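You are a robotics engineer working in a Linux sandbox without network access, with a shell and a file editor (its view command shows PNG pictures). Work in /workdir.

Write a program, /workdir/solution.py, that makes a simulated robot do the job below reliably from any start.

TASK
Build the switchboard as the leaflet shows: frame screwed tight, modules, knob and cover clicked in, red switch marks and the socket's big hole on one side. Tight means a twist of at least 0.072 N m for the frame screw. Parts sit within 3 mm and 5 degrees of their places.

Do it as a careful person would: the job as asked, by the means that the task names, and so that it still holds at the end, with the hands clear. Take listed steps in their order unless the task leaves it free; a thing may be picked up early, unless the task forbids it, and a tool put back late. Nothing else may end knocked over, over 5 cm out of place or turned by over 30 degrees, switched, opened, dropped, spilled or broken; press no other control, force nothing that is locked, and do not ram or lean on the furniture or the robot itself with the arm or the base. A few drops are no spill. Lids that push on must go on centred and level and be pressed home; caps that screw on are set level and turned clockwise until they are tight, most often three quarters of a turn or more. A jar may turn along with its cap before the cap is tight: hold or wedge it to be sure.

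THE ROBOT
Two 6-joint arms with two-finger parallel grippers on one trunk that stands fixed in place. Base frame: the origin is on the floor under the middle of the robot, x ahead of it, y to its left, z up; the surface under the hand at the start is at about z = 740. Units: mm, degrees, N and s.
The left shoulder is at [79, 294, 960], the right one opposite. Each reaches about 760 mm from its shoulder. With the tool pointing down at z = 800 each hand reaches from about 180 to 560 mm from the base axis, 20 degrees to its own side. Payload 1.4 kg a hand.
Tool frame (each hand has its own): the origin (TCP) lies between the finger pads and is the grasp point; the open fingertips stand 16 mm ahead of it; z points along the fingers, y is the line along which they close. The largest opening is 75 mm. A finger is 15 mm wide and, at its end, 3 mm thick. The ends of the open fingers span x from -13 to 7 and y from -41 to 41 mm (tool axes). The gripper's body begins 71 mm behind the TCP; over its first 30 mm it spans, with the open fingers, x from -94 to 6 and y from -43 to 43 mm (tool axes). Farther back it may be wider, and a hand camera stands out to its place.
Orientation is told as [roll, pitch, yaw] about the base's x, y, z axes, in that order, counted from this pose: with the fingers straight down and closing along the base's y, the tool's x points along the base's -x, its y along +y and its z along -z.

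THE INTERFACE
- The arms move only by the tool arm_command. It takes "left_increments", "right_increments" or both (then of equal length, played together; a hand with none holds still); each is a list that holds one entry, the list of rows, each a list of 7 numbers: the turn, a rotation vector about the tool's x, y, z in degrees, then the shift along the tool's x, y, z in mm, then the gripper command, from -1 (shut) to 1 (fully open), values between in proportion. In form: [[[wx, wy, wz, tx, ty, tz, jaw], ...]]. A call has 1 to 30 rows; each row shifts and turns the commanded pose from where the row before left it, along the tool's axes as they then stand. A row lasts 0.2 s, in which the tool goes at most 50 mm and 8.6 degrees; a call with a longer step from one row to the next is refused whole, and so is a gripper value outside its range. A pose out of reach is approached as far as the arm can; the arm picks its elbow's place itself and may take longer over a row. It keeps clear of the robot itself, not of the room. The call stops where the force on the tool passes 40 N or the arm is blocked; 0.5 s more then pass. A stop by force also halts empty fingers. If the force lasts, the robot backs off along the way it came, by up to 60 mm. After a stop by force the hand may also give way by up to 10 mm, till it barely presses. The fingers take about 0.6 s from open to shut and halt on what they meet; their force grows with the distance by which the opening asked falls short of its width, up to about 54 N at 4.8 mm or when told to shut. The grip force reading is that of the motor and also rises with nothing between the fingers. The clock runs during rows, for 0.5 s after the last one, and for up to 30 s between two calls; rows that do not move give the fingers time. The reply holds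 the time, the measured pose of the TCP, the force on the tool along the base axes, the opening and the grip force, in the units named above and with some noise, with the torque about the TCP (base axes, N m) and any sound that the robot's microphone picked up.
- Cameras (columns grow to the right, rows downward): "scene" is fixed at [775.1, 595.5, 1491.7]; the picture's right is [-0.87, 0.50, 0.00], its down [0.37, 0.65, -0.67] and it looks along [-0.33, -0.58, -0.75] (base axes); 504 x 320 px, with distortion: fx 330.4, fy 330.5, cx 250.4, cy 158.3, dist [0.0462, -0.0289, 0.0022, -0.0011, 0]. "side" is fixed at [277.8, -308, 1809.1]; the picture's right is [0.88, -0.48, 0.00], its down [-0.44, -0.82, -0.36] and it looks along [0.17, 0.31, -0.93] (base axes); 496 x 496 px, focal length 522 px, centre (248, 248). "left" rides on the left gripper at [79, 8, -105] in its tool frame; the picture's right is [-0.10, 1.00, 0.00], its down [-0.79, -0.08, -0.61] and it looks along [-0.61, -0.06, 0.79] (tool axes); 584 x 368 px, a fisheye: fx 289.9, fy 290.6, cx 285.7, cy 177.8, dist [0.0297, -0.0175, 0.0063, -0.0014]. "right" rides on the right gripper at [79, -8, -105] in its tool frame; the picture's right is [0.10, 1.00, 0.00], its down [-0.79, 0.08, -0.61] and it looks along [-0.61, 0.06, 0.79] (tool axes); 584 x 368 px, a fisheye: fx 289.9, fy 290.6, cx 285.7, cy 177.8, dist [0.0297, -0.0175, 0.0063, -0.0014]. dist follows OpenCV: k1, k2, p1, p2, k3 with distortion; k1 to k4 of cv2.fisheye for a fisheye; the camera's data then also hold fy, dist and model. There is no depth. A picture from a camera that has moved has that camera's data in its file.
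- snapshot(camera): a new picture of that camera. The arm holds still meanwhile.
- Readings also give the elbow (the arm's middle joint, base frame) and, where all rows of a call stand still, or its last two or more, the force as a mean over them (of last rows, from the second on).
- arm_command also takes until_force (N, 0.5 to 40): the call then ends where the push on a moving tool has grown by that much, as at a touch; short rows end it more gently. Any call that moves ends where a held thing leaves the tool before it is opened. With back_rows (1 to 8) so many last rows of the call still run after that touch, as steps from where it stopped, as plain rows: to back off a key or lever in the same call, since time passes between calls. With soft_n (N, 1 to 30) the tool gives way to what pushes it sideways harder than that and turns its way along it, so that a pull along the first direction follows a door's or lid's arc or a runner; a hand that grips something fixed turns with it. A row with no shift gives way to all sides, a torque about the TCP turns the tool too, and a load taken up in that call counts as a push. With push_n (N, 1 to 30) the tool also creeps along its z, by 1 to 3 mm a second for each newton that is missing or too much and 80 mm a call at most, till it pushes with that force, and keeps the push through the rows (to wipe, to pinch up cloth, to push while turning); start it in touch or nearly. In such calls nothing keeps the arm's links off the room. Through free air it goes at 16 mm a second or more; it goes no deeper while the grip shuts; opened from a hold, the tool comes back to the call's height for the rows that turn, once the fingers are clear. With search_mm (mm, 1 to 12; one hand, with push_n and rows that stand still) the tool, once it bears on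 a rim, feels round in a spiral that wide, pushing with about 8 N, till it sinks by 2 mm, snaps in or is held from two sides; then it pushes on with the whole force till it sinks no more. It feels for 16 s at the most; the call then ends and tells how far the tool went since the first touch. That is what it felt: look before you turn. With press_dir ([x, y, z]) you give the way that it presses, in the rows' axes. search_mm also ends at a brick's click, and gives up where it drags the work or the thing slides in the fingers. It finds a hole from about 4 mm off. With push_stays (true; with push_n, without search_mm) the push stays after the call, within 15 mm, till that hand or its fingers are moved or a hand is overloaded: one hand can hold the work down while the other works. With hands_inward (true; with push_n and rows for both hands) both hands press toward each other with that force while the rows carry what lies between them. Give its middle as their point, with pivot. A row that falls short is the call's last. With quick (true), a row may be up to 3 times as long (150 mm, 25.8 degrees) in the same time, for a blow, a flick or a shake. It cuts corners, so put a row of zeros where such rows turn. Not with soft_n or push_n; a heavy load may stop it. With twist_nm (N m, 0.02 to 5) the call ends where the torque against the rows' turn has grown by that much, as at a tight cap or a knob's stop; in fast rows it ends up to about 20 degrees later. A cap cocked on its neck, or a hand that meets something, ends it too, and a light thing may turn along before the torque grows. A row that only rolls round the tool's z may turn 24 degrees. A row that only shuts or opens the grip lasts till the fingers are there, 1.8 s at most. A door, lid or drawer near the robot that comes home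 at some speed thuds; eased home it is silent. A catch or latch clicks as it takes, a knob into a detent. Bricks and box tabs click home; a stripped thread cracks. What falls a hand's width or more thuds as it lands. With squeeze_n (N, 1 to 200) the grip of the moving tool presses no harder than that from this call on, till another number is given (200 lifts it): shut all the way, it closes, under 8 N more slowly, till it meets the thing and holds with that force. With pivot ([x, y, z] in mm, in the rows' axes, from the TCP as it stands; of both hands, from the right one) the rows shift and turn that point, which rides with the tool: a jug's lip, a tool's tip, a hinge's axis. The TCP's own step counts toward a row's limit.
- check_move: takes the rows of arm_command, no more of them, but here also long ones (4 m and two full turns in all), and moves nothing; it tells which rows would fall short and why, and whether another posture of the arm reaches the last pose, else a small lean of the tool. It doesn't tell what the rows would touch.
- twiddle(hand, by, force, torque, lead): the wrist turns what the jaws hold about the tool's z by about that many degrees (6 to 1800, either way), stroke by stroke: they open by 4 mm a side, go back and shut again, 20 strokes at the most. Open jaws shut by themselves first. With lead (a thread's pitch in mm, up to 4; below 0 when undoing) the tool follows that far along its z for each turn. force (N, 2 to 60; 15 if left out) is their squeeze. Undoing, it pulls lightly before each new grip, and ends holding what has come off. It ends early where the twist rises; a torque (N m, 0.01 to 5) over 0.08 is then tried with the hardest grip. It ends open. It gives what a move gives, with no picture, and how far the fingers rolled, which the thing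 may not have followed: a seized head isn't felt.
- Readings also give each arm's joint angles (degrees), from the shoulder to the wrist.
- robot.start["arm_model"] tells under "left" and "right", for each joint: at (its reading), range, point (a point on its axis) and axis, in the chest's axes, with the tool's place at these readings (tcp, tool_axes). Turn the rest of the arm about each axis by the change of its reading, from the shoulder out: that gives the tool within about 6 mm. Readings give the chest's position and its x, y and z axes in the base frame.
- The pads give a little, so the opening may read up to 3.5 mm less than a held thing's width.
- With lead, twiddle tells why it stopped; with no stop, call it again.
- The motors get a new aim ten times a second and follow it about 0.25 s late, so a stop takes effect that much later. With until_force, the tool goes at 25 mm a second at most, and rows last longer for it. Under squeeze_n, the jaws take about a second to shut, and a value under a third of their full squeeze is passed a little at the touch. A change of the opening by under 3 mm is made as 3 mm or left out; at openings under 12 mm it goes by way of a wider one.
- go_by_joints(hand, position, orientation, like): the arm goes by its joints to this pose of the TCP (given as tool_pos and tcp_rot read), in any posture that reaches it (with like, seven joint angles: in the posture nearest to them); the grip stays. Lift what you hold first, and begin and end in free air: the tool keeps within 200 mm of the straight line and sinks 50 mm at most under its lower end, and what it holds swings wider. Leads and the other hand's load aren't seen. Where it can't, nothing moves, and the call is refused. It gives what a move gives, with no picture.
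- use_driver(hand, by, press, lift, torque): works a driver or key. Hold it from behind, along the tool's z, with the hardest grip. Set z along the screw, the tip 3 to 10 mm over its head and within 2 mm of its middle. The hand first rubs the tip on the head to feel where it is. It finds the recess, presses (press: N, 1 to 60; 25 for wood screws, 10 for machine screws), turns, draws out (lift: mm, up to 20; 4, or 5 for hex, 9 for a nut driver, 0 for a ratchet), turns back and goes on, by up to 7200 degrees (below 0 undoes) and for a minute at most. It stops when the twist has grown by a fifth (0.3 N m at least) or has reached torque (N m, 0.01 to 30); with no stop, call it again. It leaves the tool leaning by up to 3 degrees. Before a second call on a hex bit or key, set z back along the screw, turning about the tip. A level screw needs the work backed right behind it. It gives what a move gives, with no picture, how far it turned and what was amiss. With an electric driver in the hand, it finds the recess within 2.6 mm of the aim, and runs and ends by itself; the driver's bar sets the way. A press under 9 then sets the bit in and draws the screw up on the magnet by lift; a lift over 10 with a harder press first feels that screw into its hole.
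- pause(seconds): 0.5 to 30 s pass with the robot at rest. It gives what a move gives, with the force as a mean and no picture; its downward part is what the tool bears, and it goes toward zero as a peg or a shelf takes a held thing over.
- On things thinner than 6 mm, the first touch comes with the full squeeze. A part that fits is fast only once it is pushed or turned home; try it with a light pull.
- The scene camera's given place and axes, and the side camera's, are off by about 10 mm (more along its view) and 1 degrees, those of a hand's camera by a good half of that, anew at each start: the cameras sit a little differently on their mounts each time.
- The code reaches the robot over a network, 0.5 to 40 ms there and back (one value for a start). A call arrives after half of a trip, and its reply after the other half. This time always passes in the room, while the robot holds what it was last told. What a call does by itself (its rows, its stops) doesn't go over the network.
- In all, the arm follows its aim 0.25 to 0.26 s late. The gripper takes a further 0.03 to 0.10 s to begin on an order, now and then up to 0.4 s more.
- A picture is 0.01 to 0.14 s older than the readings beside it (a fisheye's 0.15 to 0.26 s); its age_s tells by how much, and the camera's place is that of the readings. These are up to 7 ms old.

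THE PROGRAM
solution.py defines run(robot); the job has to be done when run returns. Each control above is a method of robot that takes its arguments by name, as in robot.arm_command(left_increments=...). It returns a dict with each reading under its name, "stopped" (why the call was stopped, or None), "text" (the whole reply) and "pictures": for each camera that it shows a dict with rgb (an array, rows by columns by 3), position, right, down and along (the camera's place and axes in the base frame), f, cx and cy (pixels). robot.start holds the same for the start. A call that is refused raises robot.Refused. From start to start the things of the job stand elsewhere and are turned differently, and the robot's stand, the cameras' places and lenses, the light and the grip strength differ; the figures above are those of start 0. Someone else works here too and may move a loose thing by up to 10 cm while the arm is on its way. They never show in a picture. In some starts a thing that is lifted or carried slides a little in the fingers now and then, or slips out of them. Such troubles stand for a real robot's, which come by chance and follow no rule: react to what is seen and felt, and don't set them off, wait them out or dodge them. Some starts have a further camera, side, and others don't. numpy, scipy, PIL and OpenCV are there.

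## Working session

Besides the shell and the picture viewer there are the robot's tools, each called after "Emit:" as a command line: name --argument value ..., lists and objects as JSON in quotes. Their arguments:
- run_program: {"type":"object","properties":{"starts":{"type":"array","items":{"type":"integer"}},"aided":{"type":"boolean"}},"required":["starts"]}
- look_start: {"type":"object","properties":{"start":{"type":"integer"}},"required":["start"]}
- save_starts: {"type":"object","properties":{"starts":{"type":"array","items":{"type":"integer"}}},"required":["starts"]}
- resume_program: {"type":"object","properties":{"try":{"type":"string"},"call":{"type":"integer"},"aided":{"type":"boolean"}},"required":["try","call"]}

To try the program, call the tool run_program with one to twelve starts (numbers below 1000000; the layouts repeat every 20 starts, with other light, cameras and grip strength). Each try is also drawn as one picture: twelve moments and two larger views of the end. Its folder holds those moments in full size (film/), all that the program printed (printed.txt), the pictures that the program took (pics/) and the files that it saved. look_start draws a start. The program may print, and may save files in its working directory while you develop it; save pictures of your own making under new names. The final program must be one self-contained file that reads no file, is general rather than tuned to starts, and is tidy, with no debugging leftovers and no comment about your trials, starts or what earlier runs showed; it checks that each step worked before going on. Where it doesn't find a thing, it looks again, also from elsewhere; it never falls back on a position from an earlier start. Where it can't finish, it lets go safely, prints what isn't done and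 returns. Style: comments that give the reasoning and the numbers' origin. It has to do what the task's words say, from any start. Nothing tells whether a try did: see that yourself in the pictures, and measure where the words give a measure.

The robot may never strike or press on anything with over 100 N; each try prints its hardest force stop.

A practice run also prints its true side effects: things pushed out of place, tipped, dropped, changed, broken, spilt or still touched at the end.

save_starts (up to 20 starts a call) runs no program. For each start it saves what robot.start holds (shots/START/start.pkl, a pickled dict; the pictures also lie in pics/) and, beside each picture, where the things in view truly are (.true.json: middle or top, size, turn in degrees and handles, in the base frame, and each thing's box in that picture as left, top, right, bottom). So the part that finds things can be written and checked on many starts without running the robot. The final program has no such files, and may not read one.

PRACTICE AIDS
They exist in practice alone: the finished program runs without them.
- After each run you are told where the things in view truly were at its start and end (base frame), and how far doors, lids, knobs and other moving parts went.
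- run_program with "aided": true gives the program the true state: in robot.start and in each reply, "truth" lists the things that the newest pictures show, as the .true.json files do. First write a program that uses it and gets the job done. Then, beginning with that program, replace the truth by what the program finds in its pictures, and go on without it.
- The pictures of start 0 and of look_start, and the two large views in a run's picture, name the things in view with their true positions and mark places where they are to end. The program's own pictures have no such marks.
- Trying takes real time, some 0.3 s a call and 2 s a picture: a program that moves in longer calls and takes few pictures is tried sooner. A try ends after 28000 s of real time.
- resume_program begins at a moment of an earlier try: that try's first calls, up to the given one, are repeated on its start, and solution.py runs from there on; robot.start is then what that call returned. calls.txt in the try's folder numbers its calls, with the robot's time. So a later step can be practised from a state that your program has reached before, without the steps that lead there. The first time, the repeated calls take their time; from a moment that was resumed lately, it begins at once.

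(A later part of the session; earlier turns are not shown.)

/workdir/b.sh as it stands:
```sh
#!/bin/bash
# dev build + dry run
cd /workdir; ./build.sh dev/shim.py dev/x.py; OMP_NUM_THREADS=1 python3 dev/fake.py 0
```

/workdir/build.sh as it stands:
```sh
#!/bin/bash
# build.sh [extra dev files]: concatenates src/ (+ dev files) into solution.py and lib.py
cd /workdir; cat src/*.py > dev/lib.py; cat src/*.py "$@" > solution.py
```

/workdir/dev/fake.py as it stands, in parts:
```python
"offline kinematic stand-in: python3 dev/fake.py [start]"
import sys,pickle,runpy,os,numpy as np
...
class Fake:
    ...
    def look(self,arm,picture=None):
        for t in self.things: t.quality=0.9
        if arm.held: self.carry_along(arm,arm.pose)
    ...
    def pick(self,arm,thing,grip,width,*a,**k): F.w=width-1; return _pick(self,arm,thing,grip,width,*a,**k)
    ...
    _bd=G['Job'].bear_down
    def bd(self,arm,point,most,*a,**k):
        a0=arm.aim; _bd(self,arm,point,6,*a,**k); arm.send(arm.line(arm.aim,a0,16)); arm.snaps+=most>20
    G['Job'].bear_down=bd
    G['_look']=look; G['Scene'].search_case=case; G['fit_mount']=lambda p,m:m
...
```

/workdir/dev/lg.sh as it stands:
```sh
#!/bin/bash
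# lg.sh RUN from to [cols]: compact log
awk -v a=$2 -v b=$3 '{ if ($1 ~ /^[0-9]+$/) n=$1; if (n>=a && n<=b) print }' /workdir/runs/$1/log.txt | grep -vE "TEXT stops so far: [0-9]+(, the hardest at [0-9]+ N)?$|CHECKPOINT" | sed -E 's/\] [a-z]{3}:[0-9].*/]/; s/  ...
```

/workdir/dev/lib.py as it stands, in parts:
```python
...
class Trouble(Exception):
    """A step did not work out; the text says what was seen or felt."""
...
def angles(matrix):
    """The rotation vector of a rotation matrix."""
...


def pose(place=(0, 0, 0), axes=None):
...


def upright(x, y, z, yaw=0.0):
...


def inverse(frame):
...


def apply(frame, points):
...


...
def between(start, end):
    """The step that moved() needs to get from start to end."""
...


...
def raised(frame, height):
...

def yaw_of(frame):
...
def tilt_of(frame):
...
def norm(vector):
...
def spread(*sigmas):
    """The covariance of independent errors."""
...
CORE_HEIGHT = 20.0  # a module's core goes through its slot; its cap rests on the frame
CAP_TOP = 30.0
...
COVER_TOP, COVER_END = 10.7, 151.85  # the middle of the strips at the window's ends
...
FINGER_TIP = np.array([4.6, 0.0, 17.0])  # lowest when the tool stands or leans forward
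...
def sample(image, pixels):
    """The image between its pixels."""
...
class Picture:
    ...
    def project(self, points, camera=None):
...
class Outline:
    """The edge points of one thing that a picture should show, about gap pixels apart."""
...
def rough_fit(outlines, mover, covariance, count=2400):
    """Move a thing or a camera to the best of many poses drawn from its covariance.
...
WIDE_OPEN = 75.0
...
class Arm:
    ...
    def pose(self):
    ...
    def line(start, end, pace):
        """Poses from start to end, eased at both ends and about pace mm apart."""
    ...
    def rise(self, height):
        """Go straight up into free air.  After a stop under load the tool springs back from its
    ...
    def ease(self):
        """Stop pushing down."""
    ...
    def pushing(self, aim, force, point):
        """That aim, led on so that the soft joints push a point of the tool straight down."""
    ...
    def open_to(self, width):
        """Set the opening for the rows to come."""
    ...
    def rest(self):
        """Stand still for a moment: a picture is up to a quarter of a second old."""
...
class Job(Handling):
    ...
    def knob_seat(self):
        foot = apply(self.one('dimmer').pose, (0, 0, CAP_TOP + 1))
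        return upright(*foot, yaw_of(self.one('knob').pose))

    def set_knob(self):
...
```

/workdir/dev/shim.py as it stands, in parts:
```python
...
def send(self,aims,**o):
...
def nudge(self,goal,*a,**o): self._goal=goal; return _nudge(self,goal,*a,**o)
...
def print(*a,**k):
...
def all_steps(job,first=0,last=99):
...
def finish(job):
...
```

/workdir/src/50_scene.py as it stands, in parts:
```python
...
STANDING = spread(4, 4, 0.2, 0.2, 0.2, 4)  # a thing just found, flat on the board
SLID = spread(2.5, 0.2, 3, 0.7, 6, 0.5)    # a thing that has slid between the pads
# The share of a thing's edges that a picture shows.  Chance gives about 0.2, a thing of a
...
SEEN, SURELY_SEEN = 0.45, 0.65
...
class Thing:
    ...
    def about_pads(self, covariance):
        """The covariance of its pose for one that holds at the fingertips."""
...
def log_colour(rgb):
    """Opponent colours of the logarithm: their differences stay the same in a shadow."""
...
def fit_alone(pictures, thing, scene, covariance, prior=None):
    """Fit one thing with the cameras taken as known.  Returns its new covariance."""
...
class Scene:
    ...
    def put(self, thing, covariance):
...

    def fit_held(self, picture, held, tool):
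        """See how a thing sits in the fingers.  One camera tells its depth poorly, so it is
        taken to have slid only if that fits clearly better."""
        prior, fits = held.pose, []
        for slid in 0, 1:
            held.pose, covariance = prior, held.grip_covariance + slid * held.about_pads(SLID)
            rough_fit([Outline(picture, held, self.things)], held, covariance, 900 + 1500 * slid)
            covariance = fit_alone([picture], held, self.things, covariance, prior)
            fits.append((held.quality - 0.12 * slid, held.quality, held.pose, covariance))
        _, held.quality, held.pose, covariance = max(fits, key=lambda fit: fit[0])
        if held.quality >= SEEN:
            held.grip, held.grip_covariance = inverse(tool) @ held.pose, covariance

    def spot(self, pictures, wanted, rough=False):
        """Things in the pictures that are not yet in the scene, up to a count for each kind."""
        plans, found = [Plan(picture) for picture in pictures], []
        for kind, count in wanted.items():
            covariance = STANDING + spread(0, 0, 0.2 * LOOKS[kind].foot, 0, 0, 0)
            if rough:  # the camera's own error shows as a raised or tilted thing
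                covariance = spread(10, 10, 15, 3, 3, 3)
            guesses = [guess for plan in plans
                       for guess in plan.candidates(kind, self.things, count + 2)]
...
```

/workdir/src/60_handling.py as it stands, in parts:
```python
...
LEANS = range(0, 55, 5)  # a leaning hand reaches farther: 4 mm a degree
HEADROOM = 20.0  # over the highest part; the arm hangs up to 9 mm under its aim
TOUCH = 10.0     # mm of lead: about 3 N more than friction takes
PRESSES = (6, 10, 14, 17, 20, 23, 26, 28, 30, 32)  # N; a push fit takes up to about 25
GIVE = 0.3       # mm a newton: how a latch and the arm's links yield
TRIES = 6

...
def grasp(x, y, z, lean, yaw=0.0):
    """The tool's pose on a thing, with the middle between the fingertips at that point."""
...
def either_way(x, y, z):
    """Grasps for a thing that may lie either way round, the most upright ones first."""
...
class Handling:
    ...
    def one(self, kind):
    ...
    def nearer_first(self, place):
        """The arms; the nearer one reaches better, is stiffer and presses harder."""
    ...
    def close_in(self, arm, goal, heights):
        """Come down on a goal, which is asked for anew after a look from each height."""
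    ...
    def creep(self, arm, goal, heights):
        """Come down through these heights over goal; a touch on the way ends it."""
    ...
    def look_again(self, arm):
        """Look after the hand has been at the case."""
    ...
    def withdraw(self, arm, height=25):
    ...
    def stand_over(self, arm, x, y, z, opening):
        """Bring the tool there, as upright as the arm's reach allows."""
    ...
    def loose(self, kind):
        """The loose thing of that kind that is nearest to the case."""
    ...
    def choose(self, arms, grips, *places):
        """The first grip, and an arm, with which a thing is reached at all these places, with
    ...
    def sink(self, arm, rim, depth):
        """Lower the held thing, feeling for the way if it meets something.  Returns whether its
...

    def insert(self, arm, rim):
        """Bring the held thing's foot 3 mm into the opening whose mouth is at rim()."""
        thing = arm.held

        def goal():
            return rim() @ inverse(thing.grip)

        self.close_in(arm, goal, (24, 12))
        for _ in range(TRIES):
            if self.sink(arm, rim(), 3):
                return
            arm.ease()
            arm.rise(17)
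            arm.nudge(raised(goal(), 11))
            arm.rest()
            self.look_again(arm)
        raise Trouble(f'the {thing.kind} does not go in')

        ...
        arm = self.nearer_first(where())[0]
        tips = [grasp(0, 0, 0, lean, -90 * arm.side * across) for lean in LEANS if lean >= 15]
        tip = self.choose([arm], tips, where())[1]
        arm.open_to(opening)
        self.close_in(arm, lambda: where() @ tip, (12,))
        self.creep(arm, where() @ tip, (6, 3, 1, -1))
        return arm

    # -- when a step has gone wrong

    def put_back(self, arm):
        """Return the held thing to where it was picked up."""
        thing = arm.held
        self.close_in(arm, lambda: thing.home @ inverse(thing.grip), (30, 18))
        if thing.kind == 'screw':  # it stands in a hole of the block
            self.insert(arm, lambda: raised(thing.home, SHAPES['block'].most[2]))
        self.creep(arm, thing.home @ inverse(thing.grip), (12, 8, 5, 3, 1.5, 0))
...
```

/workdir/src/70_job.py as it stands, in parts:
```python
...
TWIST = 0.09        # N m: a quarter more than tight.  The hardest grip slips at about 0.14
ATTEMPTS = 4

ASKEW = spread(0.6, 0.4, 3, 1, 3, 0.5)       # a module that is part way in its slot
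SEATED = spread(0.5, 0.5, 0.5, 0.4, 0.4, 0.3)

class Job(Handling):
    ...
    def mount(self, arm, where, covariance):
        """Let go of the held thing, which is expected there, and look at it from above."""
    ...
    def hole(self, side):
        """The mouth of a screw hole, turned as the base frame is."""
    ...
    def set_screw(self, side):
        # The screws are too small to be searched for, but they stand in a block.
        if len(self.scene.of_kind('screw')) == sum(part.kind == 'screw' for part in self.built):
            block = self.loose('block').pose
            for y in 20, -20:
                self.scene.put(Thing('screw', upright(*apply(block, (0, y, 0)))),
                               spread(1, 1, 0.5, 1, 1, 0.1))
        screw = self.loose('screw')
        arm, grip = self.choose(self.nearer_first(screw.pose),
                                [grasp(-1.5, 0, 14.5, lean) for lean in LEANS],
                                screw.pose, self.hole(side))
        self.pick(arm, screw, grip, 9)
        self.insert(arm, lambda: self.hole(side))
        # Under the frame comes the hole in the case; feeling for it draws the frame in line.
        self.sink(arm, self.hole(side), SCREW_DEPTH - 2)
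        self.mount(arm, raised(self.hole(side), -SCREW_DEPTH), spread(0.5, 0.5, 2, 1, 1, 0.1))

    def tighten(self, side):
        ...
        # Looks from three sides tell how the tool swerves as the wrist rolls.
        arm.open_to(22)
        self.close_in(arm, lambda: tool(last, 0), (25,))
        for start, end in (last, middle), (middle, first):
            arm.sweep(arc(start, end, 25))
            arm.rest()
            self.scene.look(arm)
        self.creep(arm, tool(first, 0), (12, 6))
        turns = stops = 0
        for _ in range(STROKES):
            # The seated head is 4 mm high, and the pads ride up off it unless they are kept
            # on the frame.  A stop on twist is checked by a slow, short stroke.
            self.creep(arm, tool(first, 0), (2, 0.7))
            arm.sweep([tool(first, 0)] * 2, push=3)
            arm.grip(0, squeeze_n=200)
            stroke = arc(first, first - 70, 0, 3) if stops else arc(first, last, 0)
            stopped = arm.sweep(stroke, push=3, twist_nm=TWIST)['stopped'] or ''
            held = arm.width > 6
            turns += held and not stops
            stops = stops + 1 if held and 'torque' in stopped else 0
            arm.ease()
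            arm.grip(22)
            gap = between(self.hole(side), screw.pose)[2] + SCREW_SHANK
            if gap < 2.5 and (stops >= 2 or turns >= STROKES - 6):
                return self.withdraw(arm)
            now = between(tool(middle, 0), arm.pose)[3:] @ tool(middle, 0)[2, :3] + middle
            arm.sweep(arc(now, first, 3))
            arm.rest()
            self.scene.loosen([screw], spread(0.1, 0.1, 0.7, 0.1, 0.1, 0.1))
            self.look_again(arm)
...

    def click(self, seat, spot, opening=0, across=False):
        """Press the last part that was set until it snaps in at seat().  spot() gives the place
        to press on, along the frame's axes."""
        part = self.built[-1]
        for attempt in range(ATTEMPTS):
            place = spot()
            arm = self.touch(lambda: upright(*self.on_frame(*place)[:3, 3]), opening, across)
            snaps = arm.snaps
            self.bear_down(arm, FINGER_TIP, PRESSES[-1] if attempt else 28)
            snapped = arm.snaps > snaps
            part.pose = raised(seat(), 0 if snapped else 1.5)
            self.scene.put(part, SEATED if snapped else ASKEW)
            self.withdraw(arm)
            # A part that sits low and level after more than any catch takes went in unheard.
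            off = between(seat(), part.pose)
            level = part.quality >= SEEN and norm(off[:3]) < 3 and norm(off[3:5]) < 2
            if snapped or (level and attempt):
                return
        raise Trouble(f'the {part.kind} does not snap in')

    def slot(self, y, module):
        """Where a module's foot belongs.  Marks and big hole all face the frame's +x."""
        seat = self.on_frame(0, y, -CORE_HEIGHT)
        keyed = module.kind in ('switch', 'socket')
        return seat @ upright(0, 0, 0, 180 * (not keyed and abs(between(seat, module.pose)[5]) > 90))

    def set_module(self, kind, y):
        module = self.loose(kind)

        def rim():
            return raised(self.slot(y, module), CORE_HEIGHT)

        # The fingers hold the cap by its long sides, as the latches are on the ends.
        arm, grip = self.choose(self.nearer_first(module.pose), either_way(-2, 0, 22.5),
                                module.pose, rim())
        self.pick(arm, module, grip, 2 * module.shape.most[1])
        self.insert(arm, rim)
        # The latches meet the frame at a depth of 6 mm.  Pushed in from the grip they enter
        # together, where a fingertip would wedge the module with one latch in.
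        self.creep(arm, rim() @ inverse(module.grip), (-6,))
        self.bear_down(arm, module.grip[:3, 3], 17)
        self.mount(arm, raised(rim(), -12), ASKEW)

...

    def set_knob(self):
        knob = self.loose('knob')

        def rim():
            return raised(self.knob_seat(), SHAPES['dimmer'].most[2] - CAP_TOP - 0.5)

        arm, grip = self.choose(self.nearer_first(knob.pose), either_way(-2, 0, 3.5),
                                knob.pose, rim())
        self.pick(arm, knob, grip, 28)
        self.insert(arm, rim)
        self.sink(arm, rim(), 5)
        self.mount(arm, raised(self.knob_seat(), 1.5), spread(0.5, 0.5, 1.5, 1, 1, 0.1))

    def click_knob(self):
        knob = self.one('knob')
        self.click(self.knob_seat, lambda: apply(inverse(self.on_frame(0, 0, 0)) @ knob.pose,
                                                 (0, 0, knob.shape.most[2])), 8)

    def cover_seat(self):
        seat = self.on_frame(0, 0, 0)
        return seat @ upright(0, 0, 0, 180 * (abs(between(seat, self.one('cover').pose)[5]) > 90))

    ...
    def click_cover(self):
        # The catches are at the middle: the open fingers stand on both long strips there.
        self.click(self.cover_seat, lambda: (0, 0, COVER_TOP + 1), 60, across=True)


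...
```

```bash
cd /workdir && python3 - <<'EOF'
def sub(path, old, new, count=1):
    s=open(path).read(); assert s.count(old)>=1, (path, old); open(path,'w').write(s.replace(old,new,count))
def cut(path, a, b, new):
    s=open(path).read(); i=s.index(a); j=s.index(b,i); open(path,'w').write(s[:i]+new+s[j:])
sub('src/50_scene.py',"SLID = spread(2.5, 0.2, 3, 0.7, 6, 0.5)    # a thing that has slid between the pads","SLID = spread(0.5, 0.2, 4, 0.7, 7, 0.5)    # a thing that has slid down or swung in the pads")
cut('src/50_scene.py',"    def fit_held(self","    def spot(self",'''    def fit_held(self, picture, held, tool):
        """See how a thing sits in the fingers.  One camera tells its depth poorly, so it is
        taken to have slid only if it no longer fits, and that fits clearly better."""
        prior = held.pose
        covariance = fit_alone([picture], held, self.things, held.grip_covariance)
        if held.quality < SEEN + 0.1:
            fits = [(held.quality + 0.15, held.quality, held.pose, covariance)]
            wide = held.grip_covariance + held.about_pads(SLID)
            for rough in False, True:
                held.pose = prior
                if rough:
                    rough_fit([Outline(picture, held, self.things)], held, wide)
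                covariance = fit_alone([picture], held, self.things, wide, prior)
                fits.append((held.quality, held.quality, held.pose, covariance))
            _, held.quality, held.pose, covariance = max(fits, key=lambda fit: fit[0])
        if held.quality >= SEEN:
            held.grip, held.grip_covariance = inverse(tool) @ held.pose, covariance

''')
p='src/60_handling.py'
sub(p,"HEADROOM = 20.0  # over the highest part; the arm hangs up to 9 mm under its aim","HEADROOM = 42.0  # over the highest part; the arm hangs 13 mm under its aim and dips as it goes")
sub(p,"PRESSES = (6, 10, 14, 17, 20, 23, 26, 28, 30, 32)  # N; a push fit takes up to about 25\nGIVE = 0.3       # mm a newton: how a latch and the arm's links yield\n","PRESS = 30.0     # N; a push fit takes up to about 25\n")
cut(p,"    def insert(self","    # -- when a step",'''    def insert(self, arm, rim, depth=3):
        """Bring the held thing's foot that deep into the opening whose mouth is at rim()."""
        thing = arm.held

        def goal():
            return rim() @ inverse(thing.grip)

        self.close_in(arm, goal, (24, 12))
        for _ in range(TRIES):
            if self.sink(arm, rim(), depth):
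                return
            arm.ease()
            arm.rise(17 + depth)
            arm.nudge(raised(goal(), 11))
            arm.rest()
            self.look_again(arm)
        raise Trouble(f'the {thing.kind} does not go in')

    # -- pressing

    def touch(self, where, opening):
        """Set the two fingertips on where(), that far apart along its x, so that they keep the
        part level.  Leaning by 15 degrees they lie under the soft wrist, which suits a push."""
        tips = [grasp(0, 0, 0, lean, yaw) for lean in LEANS if lean >= 15 for yaw in (90, -90)]
        arm, tip = self.choose(self.nearer_first(where())[:1], tips, where())
        arm.open_to(opening)
        self.close_in(arm, lambda: where() @ tip, (12,))
        self.creep(arm, where() @ tip, (6, 3, 1, -1))
        return arm

    def bear_down(self, arm):
        """Push straight down with the fingertips until something snaps, and ease off again.
        The push grows only while the part does not yield.  Returns whether it snapped."""
        start = raised(arm.aim, max(0.0, arm.lead - 3))
        first, snaps = apply(arm.pose, FINGER_TIP), arm.snaps
        force, gone = 4.0, np.zeros(3)
        while force <= PRESS and arm.snaps == snaps and gone[2] > -30:
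            # The aim follows the tool as it sinks, and counters its drift to the side.
            aim = arm.pushing(pose(gone * [-1, -1, 1] - [0, 0, 1]) @ start, force, FINGER_TIP)
            if arm.send(arm.line(arm.aim, aim, 8) + [aim])['stopped']:
                return arm.snaps > snaps
            before, gone = gone, apply(arm.pose, FINGER_TIP) - first
            force += 2.6 * (before[2] - gone[2] < 2)
        arm.send(arm.line(arm.aim, raised(start, gone[2] + 0.1 * force), 16))
        return arm.snaps > snaps

''')
p='src/70_job.py'
sub(p,"        self.insert(arm, lambda: self.hole(side))\n","        self.insert(arm, lambda: self.hole(side), 6)\n")
sub(p,"        turns = stops = 0\n","        turns = stops = misses = 0\n")
sub(p,"""            held = arm.width > 6
""","""            held = arm.width > 6
            misses = 0 if held else misses + 1
            if misses == 3:
                raise Trouble('the fingers do not get hold of the head')
""")
cut(p,"    def click(self","    def slot(self",'''    def click(self, seat, opening):
        """Press the last part that was set until it snaps in at seat()."""
        part = self.built[-1]
        for attempt in range(ATTEMPTS):
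            top = apply(inverse(seat()) @ part.pose, (0, 0, PRESS_HEIGHTS[part.kind]))
            arm = self.touch(lambda: seat() @ pose(top), opening)
            snapped = self.bear_down(arm)
            part.pose = raised(seat(), 0 if snapped else 1.5)
            self.scene.put(part, SEATED if snapped else ASKEW)
            self.withdraw(arm)
            # A part that sits low and level after more than any catch takes went in unheard.
            off = between(seat(), part.pose)
            level = part.quality >= SEEN and norm(off[:3]) < 3 and norm(off[3:5]) < 2
            if snapped or (level and attempt):
                return
        raise Trouble(f'the {part.kind} does not snap in')

''')
cut(p,"    def set_module(self","    def set_knob(self",'''    def find_latches(self, dimmer):
        """The dimmer is nearly square; the ends are told by the brass latches on its core."""
        arm = self.nearer_first(dimmer.pose)[0]
        self.stand_over(arm, *dimmer.pose[:3, 3] + [-25, 0, 85], WIDE_OPEN)
        picture = self.scene.look(arm)
        eye = apply(inverse(dimmer.pose), picture.pose[:3, 3])
        facing = 90 * round(np.degrees(np.arctan2(eye[1], eye[0])) / 90)
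        face = dimmer.pose @ upright(0, 0, 0, facing)
        places = [[(22.2, y, z) for z in (5, 6.5, 8)] for y in (0, -8, 8)]
        yellow = log_colour(sample(picture.rgb, picture.project(apply(face, places))))[..., 2]
        latch = yellow[0].max() - yellow[1:].mean() > 0.17  # about 0.4 with a latch, else 0.02
        if dimmer.quality >= SEEN and latch != (facing % 180 == 0):
            dimmer.pose = dimmer.pose @ upright(0, 0, 0, 90)
            self.scene.put(dimmer, STANDING)

    def set_module(self, kind, y):
        module = self.loose(kind)
        if kind == 'dimmer':
            self.find_latches(module)

        def rim():
            return raised(self.slot(y, module), CORE_HEIGHT)

        # The fingers hold the cap by its long sides, as the latches are on the ends.
        arm, grip = self.choose(self.nearer_first(module.pose), either_way(-2, 0, 22.5),
                                module.pose, rim())
        self.pick(arm, module, grip, 2 * module.shape.most[1])
        # At a depth of 6 mm the module comes to rest on its latches.
        self.insert(arm, rim, 4)
        self.mount(arm, raised(rim(), -6), ASKEW)

    def click_module(self, y):
        # Pressed at one point a module wedges like a drawer, so there is a finger near each end.
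        module = self.built[-1]
        self.click(lambda: self.slot(y, module), 32)

    def knob_seat(self):
        return self.one('dimmer').pose @ pose((0, 0, CAP_TOP + 1))

''')
cut(p,"    def click_knob(self","    def cover_seat(self",'''    def click_knob(self):
        self.click(self.knob_seat, 10)

''')
sub(p,"self.click(self.cover_seat, lambda: (0, 0, COVER_TOP + 1), 60, across=True)","self.click(self.cover_seat, 60)")
sub(p,"ATTEMPTS = 4\n","ATTEMPTS = 4\n# The height of what the fingers press on, where it is not a module's cap.\nPRESS_HEIGHTS = {'switch': 33.5, 'knob': 14.3, 'cover': COVER_TOP}\n")
sub(p,"PRESS_HEIGHTS[part.kind]","PRESS_HEIGHTS.get(part.kind, CAP_TOP)")
s=open('dev/fake.py').read()
i=s.index("    def bd(self"); j=s.index("    G['Job'].bear_down=bd")
s=s[:i]+"    def bd(self,arm): print('press',arm.name,np.round(lib.angles(arm.pose[:3,:3]@lib.FINGERS_DOWN)),round(180-lib.tilt_of(arm.pose)),arm.joints.round()); return True\n"+s[j:]
open('dev/fake.py','w').write(s)
EOF
sed -n '/def knob_seat/,/def click_knob/p' src/70_job.py; time ./b.sh | tail -20
```

```text
    def knob_seat(self):
        return self.one('dimmer').pose @ pose((0, 0, CAP_TOP + 1))

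    def set_knob(self):
        knob = self.loose('knob')

        def rim():
            return raised(self.knob_seat(), SHAPES['dimmer'].most[2] - CAP_TOP - 0.5)

        arm, grip = self.choose(self.nearer_first(knob.pose), either_way(-2, 0, 3.5),
                                knob.pose, rim())
        self.pick(arm, knob, grip, 28)
        self.insert(arm, rim)
        self.sink(arm, rim(), 5)
        self.mount(arm, raised(self.knob_seat(), 1.5), spread(0.5, 0.5, 1.5, 1, 1, 0.1))

    def click_knob(self):
press left [-12. -12. -89.] 15 [ 31.  50.  65.  57.  77. -58.]
press left [-12. -12. -89.] 15 [ 34.  54.  59.  59.  78. -55.]
press left [-16. -16. -89.] 20 [ 35.  54.  58.  56.  74. -54.]
press right [ 12. -12.  89.] 15 [ 34.  54.  58.  60.  78. -55.]
press right [ 12. -12.  89.] 15 [ 31.  50.  65.  57.  77. -58.]
press right [ 12. -12.  89.] 15 [ 29.  47.  71.  55.  77. -60.]
press right [ 12. -12.  89.] 15 [ 26.  45.  76.  53.  76. -63.]
press right [ 12. -12.  89.] 15 [ 22.  41.  81.  52.  76. -68.]
press right [ 12. -12.  89.] 15 [ 15.  38.  86.  52.  76. -74.]
press right [ 12. -12.  89.] 15 [ 22.  41.  81.  52.  76. -68.]
press right [ 12. -12.  89.] 15 [ 29.  48.  72.  52.  77. -60.]
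1043 real 20 s
fake ok
real	0m20.938s
user	0m20.453s
sys	0m0.401s
```

```bash
cd /workdir && cat > dev/ed.py <<'EOF'
def sub(path, old, new, count=1):
    s=open(path).read(); assert s.count(old)>=1, (path, old); open(path,'w').write(s.replace(old,new,count))
def cut(path, a, b, new):
    s=open(path).read(); i=s.index(a); j=s.index(b,i); open(path,'w').write(s[:i]+new+s[j:])
B,S,P,A,SC,H,J=['/workdir/src/'+n+'.py' for n in ('10_base','20_shapes','30_pictures','40_arm','50_scene','60_handling','70_job')]
EOF
python3 - <<'EOF'
exec(open('/workdir/dev/ed.py').read())
sub(J,"        return self.one('dimmer').pose @ pose((0, 0, CAP_TOP + 1))\n","        foot = apply(self.one('dimmer').pose, (0, 0, CAP_TOP + 1))\n        return upright(*foot, yaw_of(self.one('knob').pose))\n")
EOF
cat > dev/x.py <<'EOF'
RESUME=None
def steps(job):
    all_steps(job,0,1); all_steps(job,6); finish(job)
EOF
./b.sh | tail -2
```

```text
724 real 12 s
fake ok
```

Emit:
run_program --starts '[9,12]' --aided true

```text
start 9: the program ran to its end; ended at 878 s after 816 calls; force stops 0; side effects: none; picture: runs/030_start9/film.png
truly, at the start (base frame, mm): module frame middle [575.0, -75.0, 763.0], turned -90.0 degrees; fuse module middle [460.0, 145.0, 765.0], turned -90.0 degrees; indicator module middle [460.0, 265.0, 765.0], turned -90.0 degrees; switch module middle [550.0, 145.0, 765.0], turned -90.0 degrees; switch module middle [550.0, 205.0, 765.0], turned -90.0 degrees; switch module middle [550.0, 265.0, 765.0], turned -90.0 degrees; switch module middle [640.0, 205.0, 765.0], turned -90.0 degrees; bell module middle [460.0, 205.0, 765.0], turned -90.0 degrees; dimmer module middle [460.0, -310.0, 768.0], turned -90.0 degrees; socket module middle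 [460.0, -395.0, 763.0], turned -90.0 degrees; dimmer knob middle [545.0, -310.0, 756.0], turned -90.0 degrees; cover plate middle [680.0, -75.0, 763.0], turned -90.0 degrees; yellow t-shirt middle [549.0, 492.0, 772.0], its own corners (two of the hem, then the upper outer ends) [[545.0, 571.0, 741.0], [553.0, 499.0, 741.0], [451.0, 443.0, 741.0], [626.0, 547.0, 741.0]], the middle of its top edge [526.0, 408.0, 745.0], 20% lying open
truly, at the end (base frame, mm): module frame middle [470.0, -75.0, 787.0], turned -90.0 degrees; frame screw middle [625.0, -305.0, 759.0], turned -90.0 degrees; frame screw middle [625.0, -345.0, 759.0], turned -90.0 degrees; fuse module middle [469.0, 50.0, 790.0], turned -90.0 degrees; indicator module middle [470.0, 25.0, 789.0], turned -90.0 degrees; switch module middle [470.0, 0.0, 789.0], turned -90.0 degrees; switch module middle [470.0, -25.0, 789.0], turned -90.0 degrees; switch module middle [470.0, -75.0, 789.0], turned -90.0 degrees; switch module middle [470.0, -50.0, 789.0], turned -90.0 degrees; bell module middle [470.0, -100.0, 789.0], turned -90.0 degrees; dimmer module middle [470.0, -137.0, 793.0], turned -90.0 degrees; socket module middle [470.0, -187.0, 788.0], turned -90.0 degrees; dimmer knob middle [470.0, -137.0, 811.0], turned -90.0 degrees; cover plate middle [470.0, -75.0, 798.0], turned -90.0 degrees; switchboard case middle [471.0, -75.0, 768.0], turned -90.0 degrees; yellow t-shirt middle [549.0, 492.0, 772.0], its own corners (two of the hem, then the upper outer ends) [[545.0, 571.0, 741.0], [553.0, 499.0, 741.0], [451.0, 443.0, 741.0], [626.0, 547.0, 741.0]], the middle of its top edge [526.0, 408.0, 745.0], 20% lying open
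351 Trouble with setting the switch in slot 5: the fingers met something over the switch
816 real 1388 s

start 12: the program ran to its end; ended at 1270 s after 1234 calls; force stops 0; side effects: none; picture: runs/030_start12/film.png
truly, at the start (base frame, mm): module frame middle [575.0, -75.0, 763.0], turned -90.0 degrees; fuse module middle [460.0, 145.0, 765.0], turned -90.0 degrees; indicator module middle [460.0, 265.0, 765.0], turned -90.0 degrees; switch module middle [550.0, 145.0, 765.0], turned -90.0 degrees; switch module middle [550.0, 205.0, 765.0], turned -90.0 degrees; switch module middle [550.0, 265.0, 765.0], turned -90.0 degrees; switch module middle [640.0, 205.0, 765.0], turned -90.0 degrees; bell module middle [460.0, 205.0, 765.0], turned -90.0 degrees; dimmer module middle [460.0, -310.0, 768.0], turned -90.0 degrees; socket module middle [460.0, -395.0, 763.0], turned -90.0 degrees; dimmer knob middle [545.0, -310.0, 756.0], turned -90.0 degrees; cover plate middle [680.0, -75.0, 763.0], turned -90.0 degrees; yellow t-shirt middle [549.0, 492.0, 772.0], its own corners (two of the hem, then the upper outer ends) [[545.0, 571.0, 741.0], [553.0, 499.0, 741.0], [451.0, 443.0, 741.0], [626.0, 547.0, 741.0]], the middle of its top edge [526.0, 408.0, 745.0], 20% lying open; cross screwdriver middle [620.0, -410.0, 763.0], turned -180.0 degrees
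truly, at the end (base frame, mm): module frame middle [472.0, -73.0, 787.0], turned -90.0 degrees; frame screw middle [627.0, -305.0, 759.0], turned -90.0 degrees; frame screw middle [627.0, -345.0, 759.0], turned -90.0 degrees; fuse module middle [472.0, 52.0, 789.0], turned -90.0 degrees; indicator module middle [471.0, 27.0, 789.0], turned -90.0 degrees; switch module middle [472.0, 2.0, 789.0], turned -90.0 degrees; switch module middle [472.0, -23.0, 789.0], turned -90.0 degrees; switch module middle [472.0, -73.0, 789.0], turned -90.0 degrees; switch module middle [472.0, -48.0, 789.0], turned -90.0 degrees; bell module middle [471.0, -98.0, 789.0], turned -90.0 degrees; dimmer module middle [472.0, -136.0, 793.0], turned -90.0 degrees; socket module middle [472.0, -186.0, 788.0], turned -90.0 degrees; dimmer knob middle [472.0, -136.0, 811.0], turned -90.0 degrees; cover plate middle [461.0, -85.0, 804.0], turned -88.0 degrees; yellow t-shirt middle [549.0, 492.0, 772.0], its own corners (two of the hem, then the upper outer ends) [[545.0, 571.0, 741.0], [553.0, 499.0, 741.0], [451.0, 443.0, 741.0], [626.0, 547.0, 741.0]], the middle of its top edge [526.0, 408.0, 745.0], 20% lying open; switchboard case middle [472.0, -74.0, 768.0], turned -90.0 degrees
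201 Trouble with setting the switch in slot 3: the switch is no longer where it was
897 Trouble with clicking the cover on: the cover does not snap in
1007 Trouble with clicking the cover on: the cover does not snap in
1117 Trouble with clicking the cover on: the cover does not snap in
1227 Trouble with clicking the cover on: the cover does not snap in
1230 GAVE UP 27 clicking the cover on
1234 real 2435 s
```

```bash
cd /workdir
for s in 9 12; do echo == $s; grep -E "STEP|PRINT" runs/030_start$s/log.txt | awk '{printf "%s:%s ", $1, $3} END {print ""}'; grep -B1 -A1 "heard" runs/030_start$s/log.txt | grep -E "bear_down" | awk 'NR%2==0' | sed -E 's/.*F \[([^]]*)\].*/\1/' | awk '{printf "%s ", $3} END {print ""}'; grep -c blocked runs/030_start$s/log.txt; done; n=$(grep "STEP 26" runs/030_start12/log.txt | cut -d' ' -f1); dev/lg.sh 030_start12 $n $((n+75)) | grep -vE "rest<|moved (frame|soc|dim|swi|bell|fuse|ind|scr|knob)" | cut -c1-150 | sed -E 's/ w [0-9.]+//'
```

```text
== 9
0:0 26:1 68:6 110:7 131:8 177:9 199:10 245:11 269:12 314:13 336:14 351:Trouble 395:15 418:16 462:17 486:18 528:19 552:20 597:21 618:22 659:23 678:24 721:25 741:26 792:27 816:real 
13.2 13. 16.7 16.7 16.6 19.2 12.1 16.3 14.2 19. 14.1 
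0
== 12
0:0 26:1 68:6 110:7 133:8 174:9 195:10 201:Trouble 249:11 272:12 313:13 337:14 380:15 404:16 445:17 467:18 507:19 530:20 576:21 597:22 639:23 658:24 704:25 725:26 788:27 897:Trouble 1007:Trouble 1117:Trouble 1227:Trouble 1230:GAVE 1234:real 
17.9 12.9 15.5 14.1 15.2 14.1 15. 16. 14.5 21.6 
0
725 LOOK right [0.1 -0.1 -0.2 -0 0 0]
725 STEP 26 setting the cover
726 r 1 [466.5 -139 855.2] lag [0.4 0.3 4.2] F [-0.4 -0.4 -1.7] move<go
727 r 17 [667.5 -225.7 861.8] lag [-0.5 -1.8 -2.4] F [8 1.2 0.2] move<go
728 r 2 [667.7 -225.6 818.5] lag [-0.6 -2 -4.9] F [1.5 0.3 0.7] move<go
729 r 3 [667.4 -228.7 806.4] lag [-1 -1 -5.8] F [6.3 2.1 -0.3] miss [0.4 -0.9 0.9] pick
731 LOOK right [-0.3 0.2 -1 -0 -0.1 -0]
732 r 6 [667.5 -228.3 779.9] lag [-0.8 -1.3 -4.7] F [5.1 0.8 0.4] miss [-0.1 -0 -0.6] pick
734 LOOK right [0.3 0.4 -0.1 0 -0.1 -0]
735 r 2 [668.2 -228.4 774.5] lag [-1 -0.5 -4.9] F [0.9 0.6 0.8] miss [0.7 -0.2 2] creep
736 r 2 [666.3 -227.7 765.6] lag [-0 -1.1 -4] F [-7.1 -1.3 0.3] miss [-1.1 0.4 -0.9] creep
737 r 1 [668.5 -229.1 764.2] lag [-1 0 -4.7] F [-9.9 -1.1 1.4] miss [1 -1 0.7] creep
738 r 1 [668 -228.7 762.2] lag [-1.5 0.6 -5.4] F [0.4 -0.8 1] miss [0.5 -0.6 0.7] creep
739 r 1 [666.4 -227.5 757] lag [-0.6 -0.1 -1.8] F [-5 -0.6 1.3] miss [-0.9 0.6 -3.5] creep
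740 r 3 [666.6 -227.8 757.3] lag [-0.8 0.2 -2.1] F [-3.1 -0.8 0.4]  grip<pick
741 r 4 [661 -229.1 770.1] lag [5.1 1.2 12.2] F [-0.7 -0.5 -2.5] move<rise
743 LOOK right [0.5 -0.6 -0 0 0 0]
 held cover 0.69 dgrip [0.1 0 -0.3 -0 -0.1 -0.1] [673.8 -77.9 769][-0.4 1.6 -0.1] true [675, -77, 774] y-90 t2 z [766, 782]
744 r 3 [657.3 -230.5 856.3] lag [3.2 0.7 6.2] F [6.9 1.7 -0.6] move<go
745 r 7 [453.6 -229 854.5] lag [2.6 1.9 4.9] F [3.4 0 -0.9] move<go
746 r 1 [454.6 -227.9 838.5] lag [1.8 0.8 0.5] F [0.2 -1 1.8] move<go
747 r 2 [456.6 -228.3 831.1] lag [1.7 2.1 0.4] F [-5.1 -1.5 1.2] miss [0.1 -1.2 0.1] close_in
749 LOOK right [-1 -0.1 0.1 -0.1 -0 -0]
 held cover 0.67 dgrip [-0.1 0.1 0.1 0 -0 -0] [470 -75.7 831.9][-0.1 -0.2 0.1] true [470, -75, 838] y-90 t0 z [832, 843]
750 r 3 [456.8 -226.8 817.7] lag [1.6 1.7 -0.2] F [0 -0.7 1.1] miss [0.2 0.2 0.7] close_in
752 LOOK right [-0.3 -0.1 -0 0.1 0 -0]
 held cover 0.65 dgrip [0.2 -0 -0.1 -0 0 -0.1] [470.2 -74.9 818.3][-0.1 -0 -0.3] true [470, -75, 824] y-90 t0 z [819, 830]
753 r 3 [457.1 -227.8 807.1] lag [1.1 2.4 -1.2] F [0.5 1.1 0.9] miss [0.5 -0.7 1.1] close_in
755 LOOK right [0.1 0.4 -0.1 -0 -0 -0]
 held cover 0.68 dgrip [-0.2 0 0 0 0 0] [470.3 -75.4 808.1][0.1 -0.3 -0.3] true [470, -75, 814] y-90 t0 z [808, 820]
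756 r 1 [457.4 -226.3 802.6] lag [0.6 1.6 -0.9] F [0.1 0.3 0.9] miss [0.6 0.8 -0.3] creep
757 r 1 [457.8 -226.4 802.3] lag [-0.5 0.9 -2.2] F [0.4 -0.1 1.7] miss [1 0.7 1.4] creep
758 r 1 [457.6 -226.2 802.1] lag [-1.3 0 -4.3] F [-4.9 -1.1 2.6] miss [0.7 0.9 2.1] creep
759 r 1 [458 -227.3 802.1] lag [-2.5 0.3 -6.4] F [-6.9 -1.8 4.3] miss [1.2 -0.3 2.1] creep
760 r 1 [458 -226.2 801.9] lag [-3.7 -0.6 -8.2] F [-3.5 -1.2 4.7] miss [1.1 0.9 1.9] creep
761 r 1 [458.2 -226.6 801.8] lag [-5.2 -1.1 -10] F [-2.5 -0.6 5.2] miss [1.4 0.5 1.8] creep
762 r 1 [458.3 -226.1 801.6] lag [-6.7 -2.1 -11.6] F [-0.9 0 5.2] miss [1.4 1 1.6] creep
763 r 1 [458.8 -227.5 801.7] lag [-8.8 -1.6 -13.2] F [0.2 0.7 5.4] miss [2 -0.4 1.7] creep
765 LOOK right [-0.2 0.4 -0 -0 -0.1 -0]
 held cover 0.64 dgrip [-0.1 0 0.1 0 0 0] [471.6 -74.8 802.9][0.1 -0.6 -0.1] true [472, -74, 810] y-90 t1 z [803, 817]
766 r 1 [458.4 -226.1 801.9] lag [-10.3 -2.9 -12] F [-1.6 -0.1 3.9] miss [1.4 1 -1.1] creep
767 r 1 [458.6 -227 801.6] lag [-12.1 -3 -13.5] F [-4.7 -0.8 4] miss [1.8 0.1 1.6] creep
768 r 1 [458.6 -227 801.6] lag [-13.9 -3 -15.1] F [0 0.8 4.7] miss [1.8 0.1 1.6] creep
769 r 1 [458.6 -226.6 801.4] lag [-15.7 -3.6 -16.4] F [-0.2 -0.1 5.8] miss [1.6 0.5 1.4] creep
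770 r 1 [458.5 -226.3 801.5] lag [-17.5 -4.4 -17.8] F [-1.3 -0.4 5.8] miss [1.6 0.8 1.5] creep
771 r 1 [458.3 -225.8 801.3] lag [-18.9 -5.7 -19] F [-5 -2.2 6.9] miss [1.3 1.3 1.3] creep
772 r 1 [458.5 -226.5 801.3] lag [-20.6 -6.2 -20.2] F [-0.4 0.1 7.7] miss [1.5 0.6 1.3] creep
774 LOOK right [-0.4 0.1 -0 -0 -0 0]
 held cover 0.63 dgrip [-0.1 0 0 0 0 -0] [471.2 -74.4 802.7][0.1 -0.7 -0] true [472, -74, 810] y-90 t1 z [803, 817]
775 r 1 [458.4 -227.3 801.5] lag [-22.3 -6 -18.5] F [-5.3 0.7 6] miss [1.5 -0.1 -1.4] creep
776 r 1 [458.4 -226.3 801.6] lag [-23.8 -7 -20.2] F [0.4 0.4 5.7] miss [1.4 0.8 1.7] creep
777 r 1 [458.4 -226.6 801.5] lag [-25.4 -7.4 -21.6] F [1.6 -0.2 7] miss [1.5 0.5 1.6] creep
778 r 1 [458.3 -227.1 801.4] lag [-26.8 -7.5 -22.9] F [-3.4 -0.2 6.1] miss [1.3 0 1.4] creep
779 r 1 [458.3 -226.9 801.2] lag [-28.2 -7.7 -23.9] F [-2.7 -0.2 7.3] miss [1.3 0.2 1.2] creep
780 r 1 [458 -226.4 801.6] lag [-29.6 -8.6 -25.2] F [-1.8 -0.4 5.7] miss [1.1 0.7 1.6] creep
781 r 1 [457.9 -226.2 801.6] lag [-30.8 -9.5 -26.7] F [0 0.3 6.9] miss [0.9 0.9 1.6] creep
783 LOOK right [-0.5 -0 0.2 -0 -0 0]
 held cover 0.62 dgrip [-0.1 0 0 0 0 0] [470.8 -74.2 802.8][0 -0.6 -0] true [472, -74, 809] y-90 t1 z [803, 816]
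784 r 2 [446.8 -230.5 807.2] lag [-20.3 -5.3 -7.6] F [7 3.4 -2.4] ease<release
785 r 3 [428 -234.1 800.5] lag [-2.9 -1.9 -1] F [0.8 0.4 0.4] grip<release
786 r 4 [425.9 -234.9 821.8] lag [2 0.7 3.7] F [0.2 -0.8 -2] move<rise
788 LOOK right [0.3 -0.2 -0.4 -0 0.1 0]
 moved cover 0.32 [0.2 0.5 -0 0 0 0] [470.8 -74.2 792.7][0 -0.6 -0] true [461, -78, 804] y-90 t15 z [785, 823]
788 STEP 27 clicking the cover on
789 r 2 [424.6 -236.5 856.3] lag [0.9 1.2 4] F [4 1.5 -2] move<go
790 r 17 [471.3 -76 861.4] lag [-0.7 1.9 -1.2] F [-3.7 -2.4 -0.3] move<go
791 r 2 [474 -73.7 827.7] lag [-3.3 -0.5 -4.3] F [-1 -0.8 0.3] move<go
792 r 3 [468.8 -75.6 812.9] lag [-1.5 0.9 -1.9] F [3.1 1.8 0.9] miss [-1.8 -1.5 -2.4] close_in
794 LOOK right [0.9 -0.8 -0.6 0 0.1 -0.1]
 moved cover 0.10 [-0 0.1 0 -0 -0 -0] [470.8 -74.2 792.7][0 -0.6 -0] true [461, -78, 804] y-90 t15 z [785, 823]
795 r 1 [470.2 -73.6 812.2] lag [-1 0.5 -4.5] F [1.1 -0.3 1] miss [-0.5 0.5 2.9] creep
796 r 2 [470.4 -74.2 804.8] lag [-0.9 0.4 -2.9] F [-1.5 -1.5 0.9] miss [-0.1 -0 -1.5] creep
797 r 1 [471.6 -73.3 805.1] lag [-1.8 -0.5 -3.7] F [0.3 -1.1 1.1] miss [0.9 0.9 0.7] creep
798 r 1 [470.2 -73.9 801.1] lag [-1.4 -0.8 -2.4] F [2.4 0.5 0.5] miss [-0.4 0.3 -1.3] creep
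799 r 4 [468.4 -75.7 792.6] lag [-6.4 -3 -7.8] F [1.3 0.5 1.4] bear_down<click
800 r 3 [468.1 -75 790.6] lag [-4.6 -2 -14.4] F [-3.4 -1.6 3.2] bear_down<click
```

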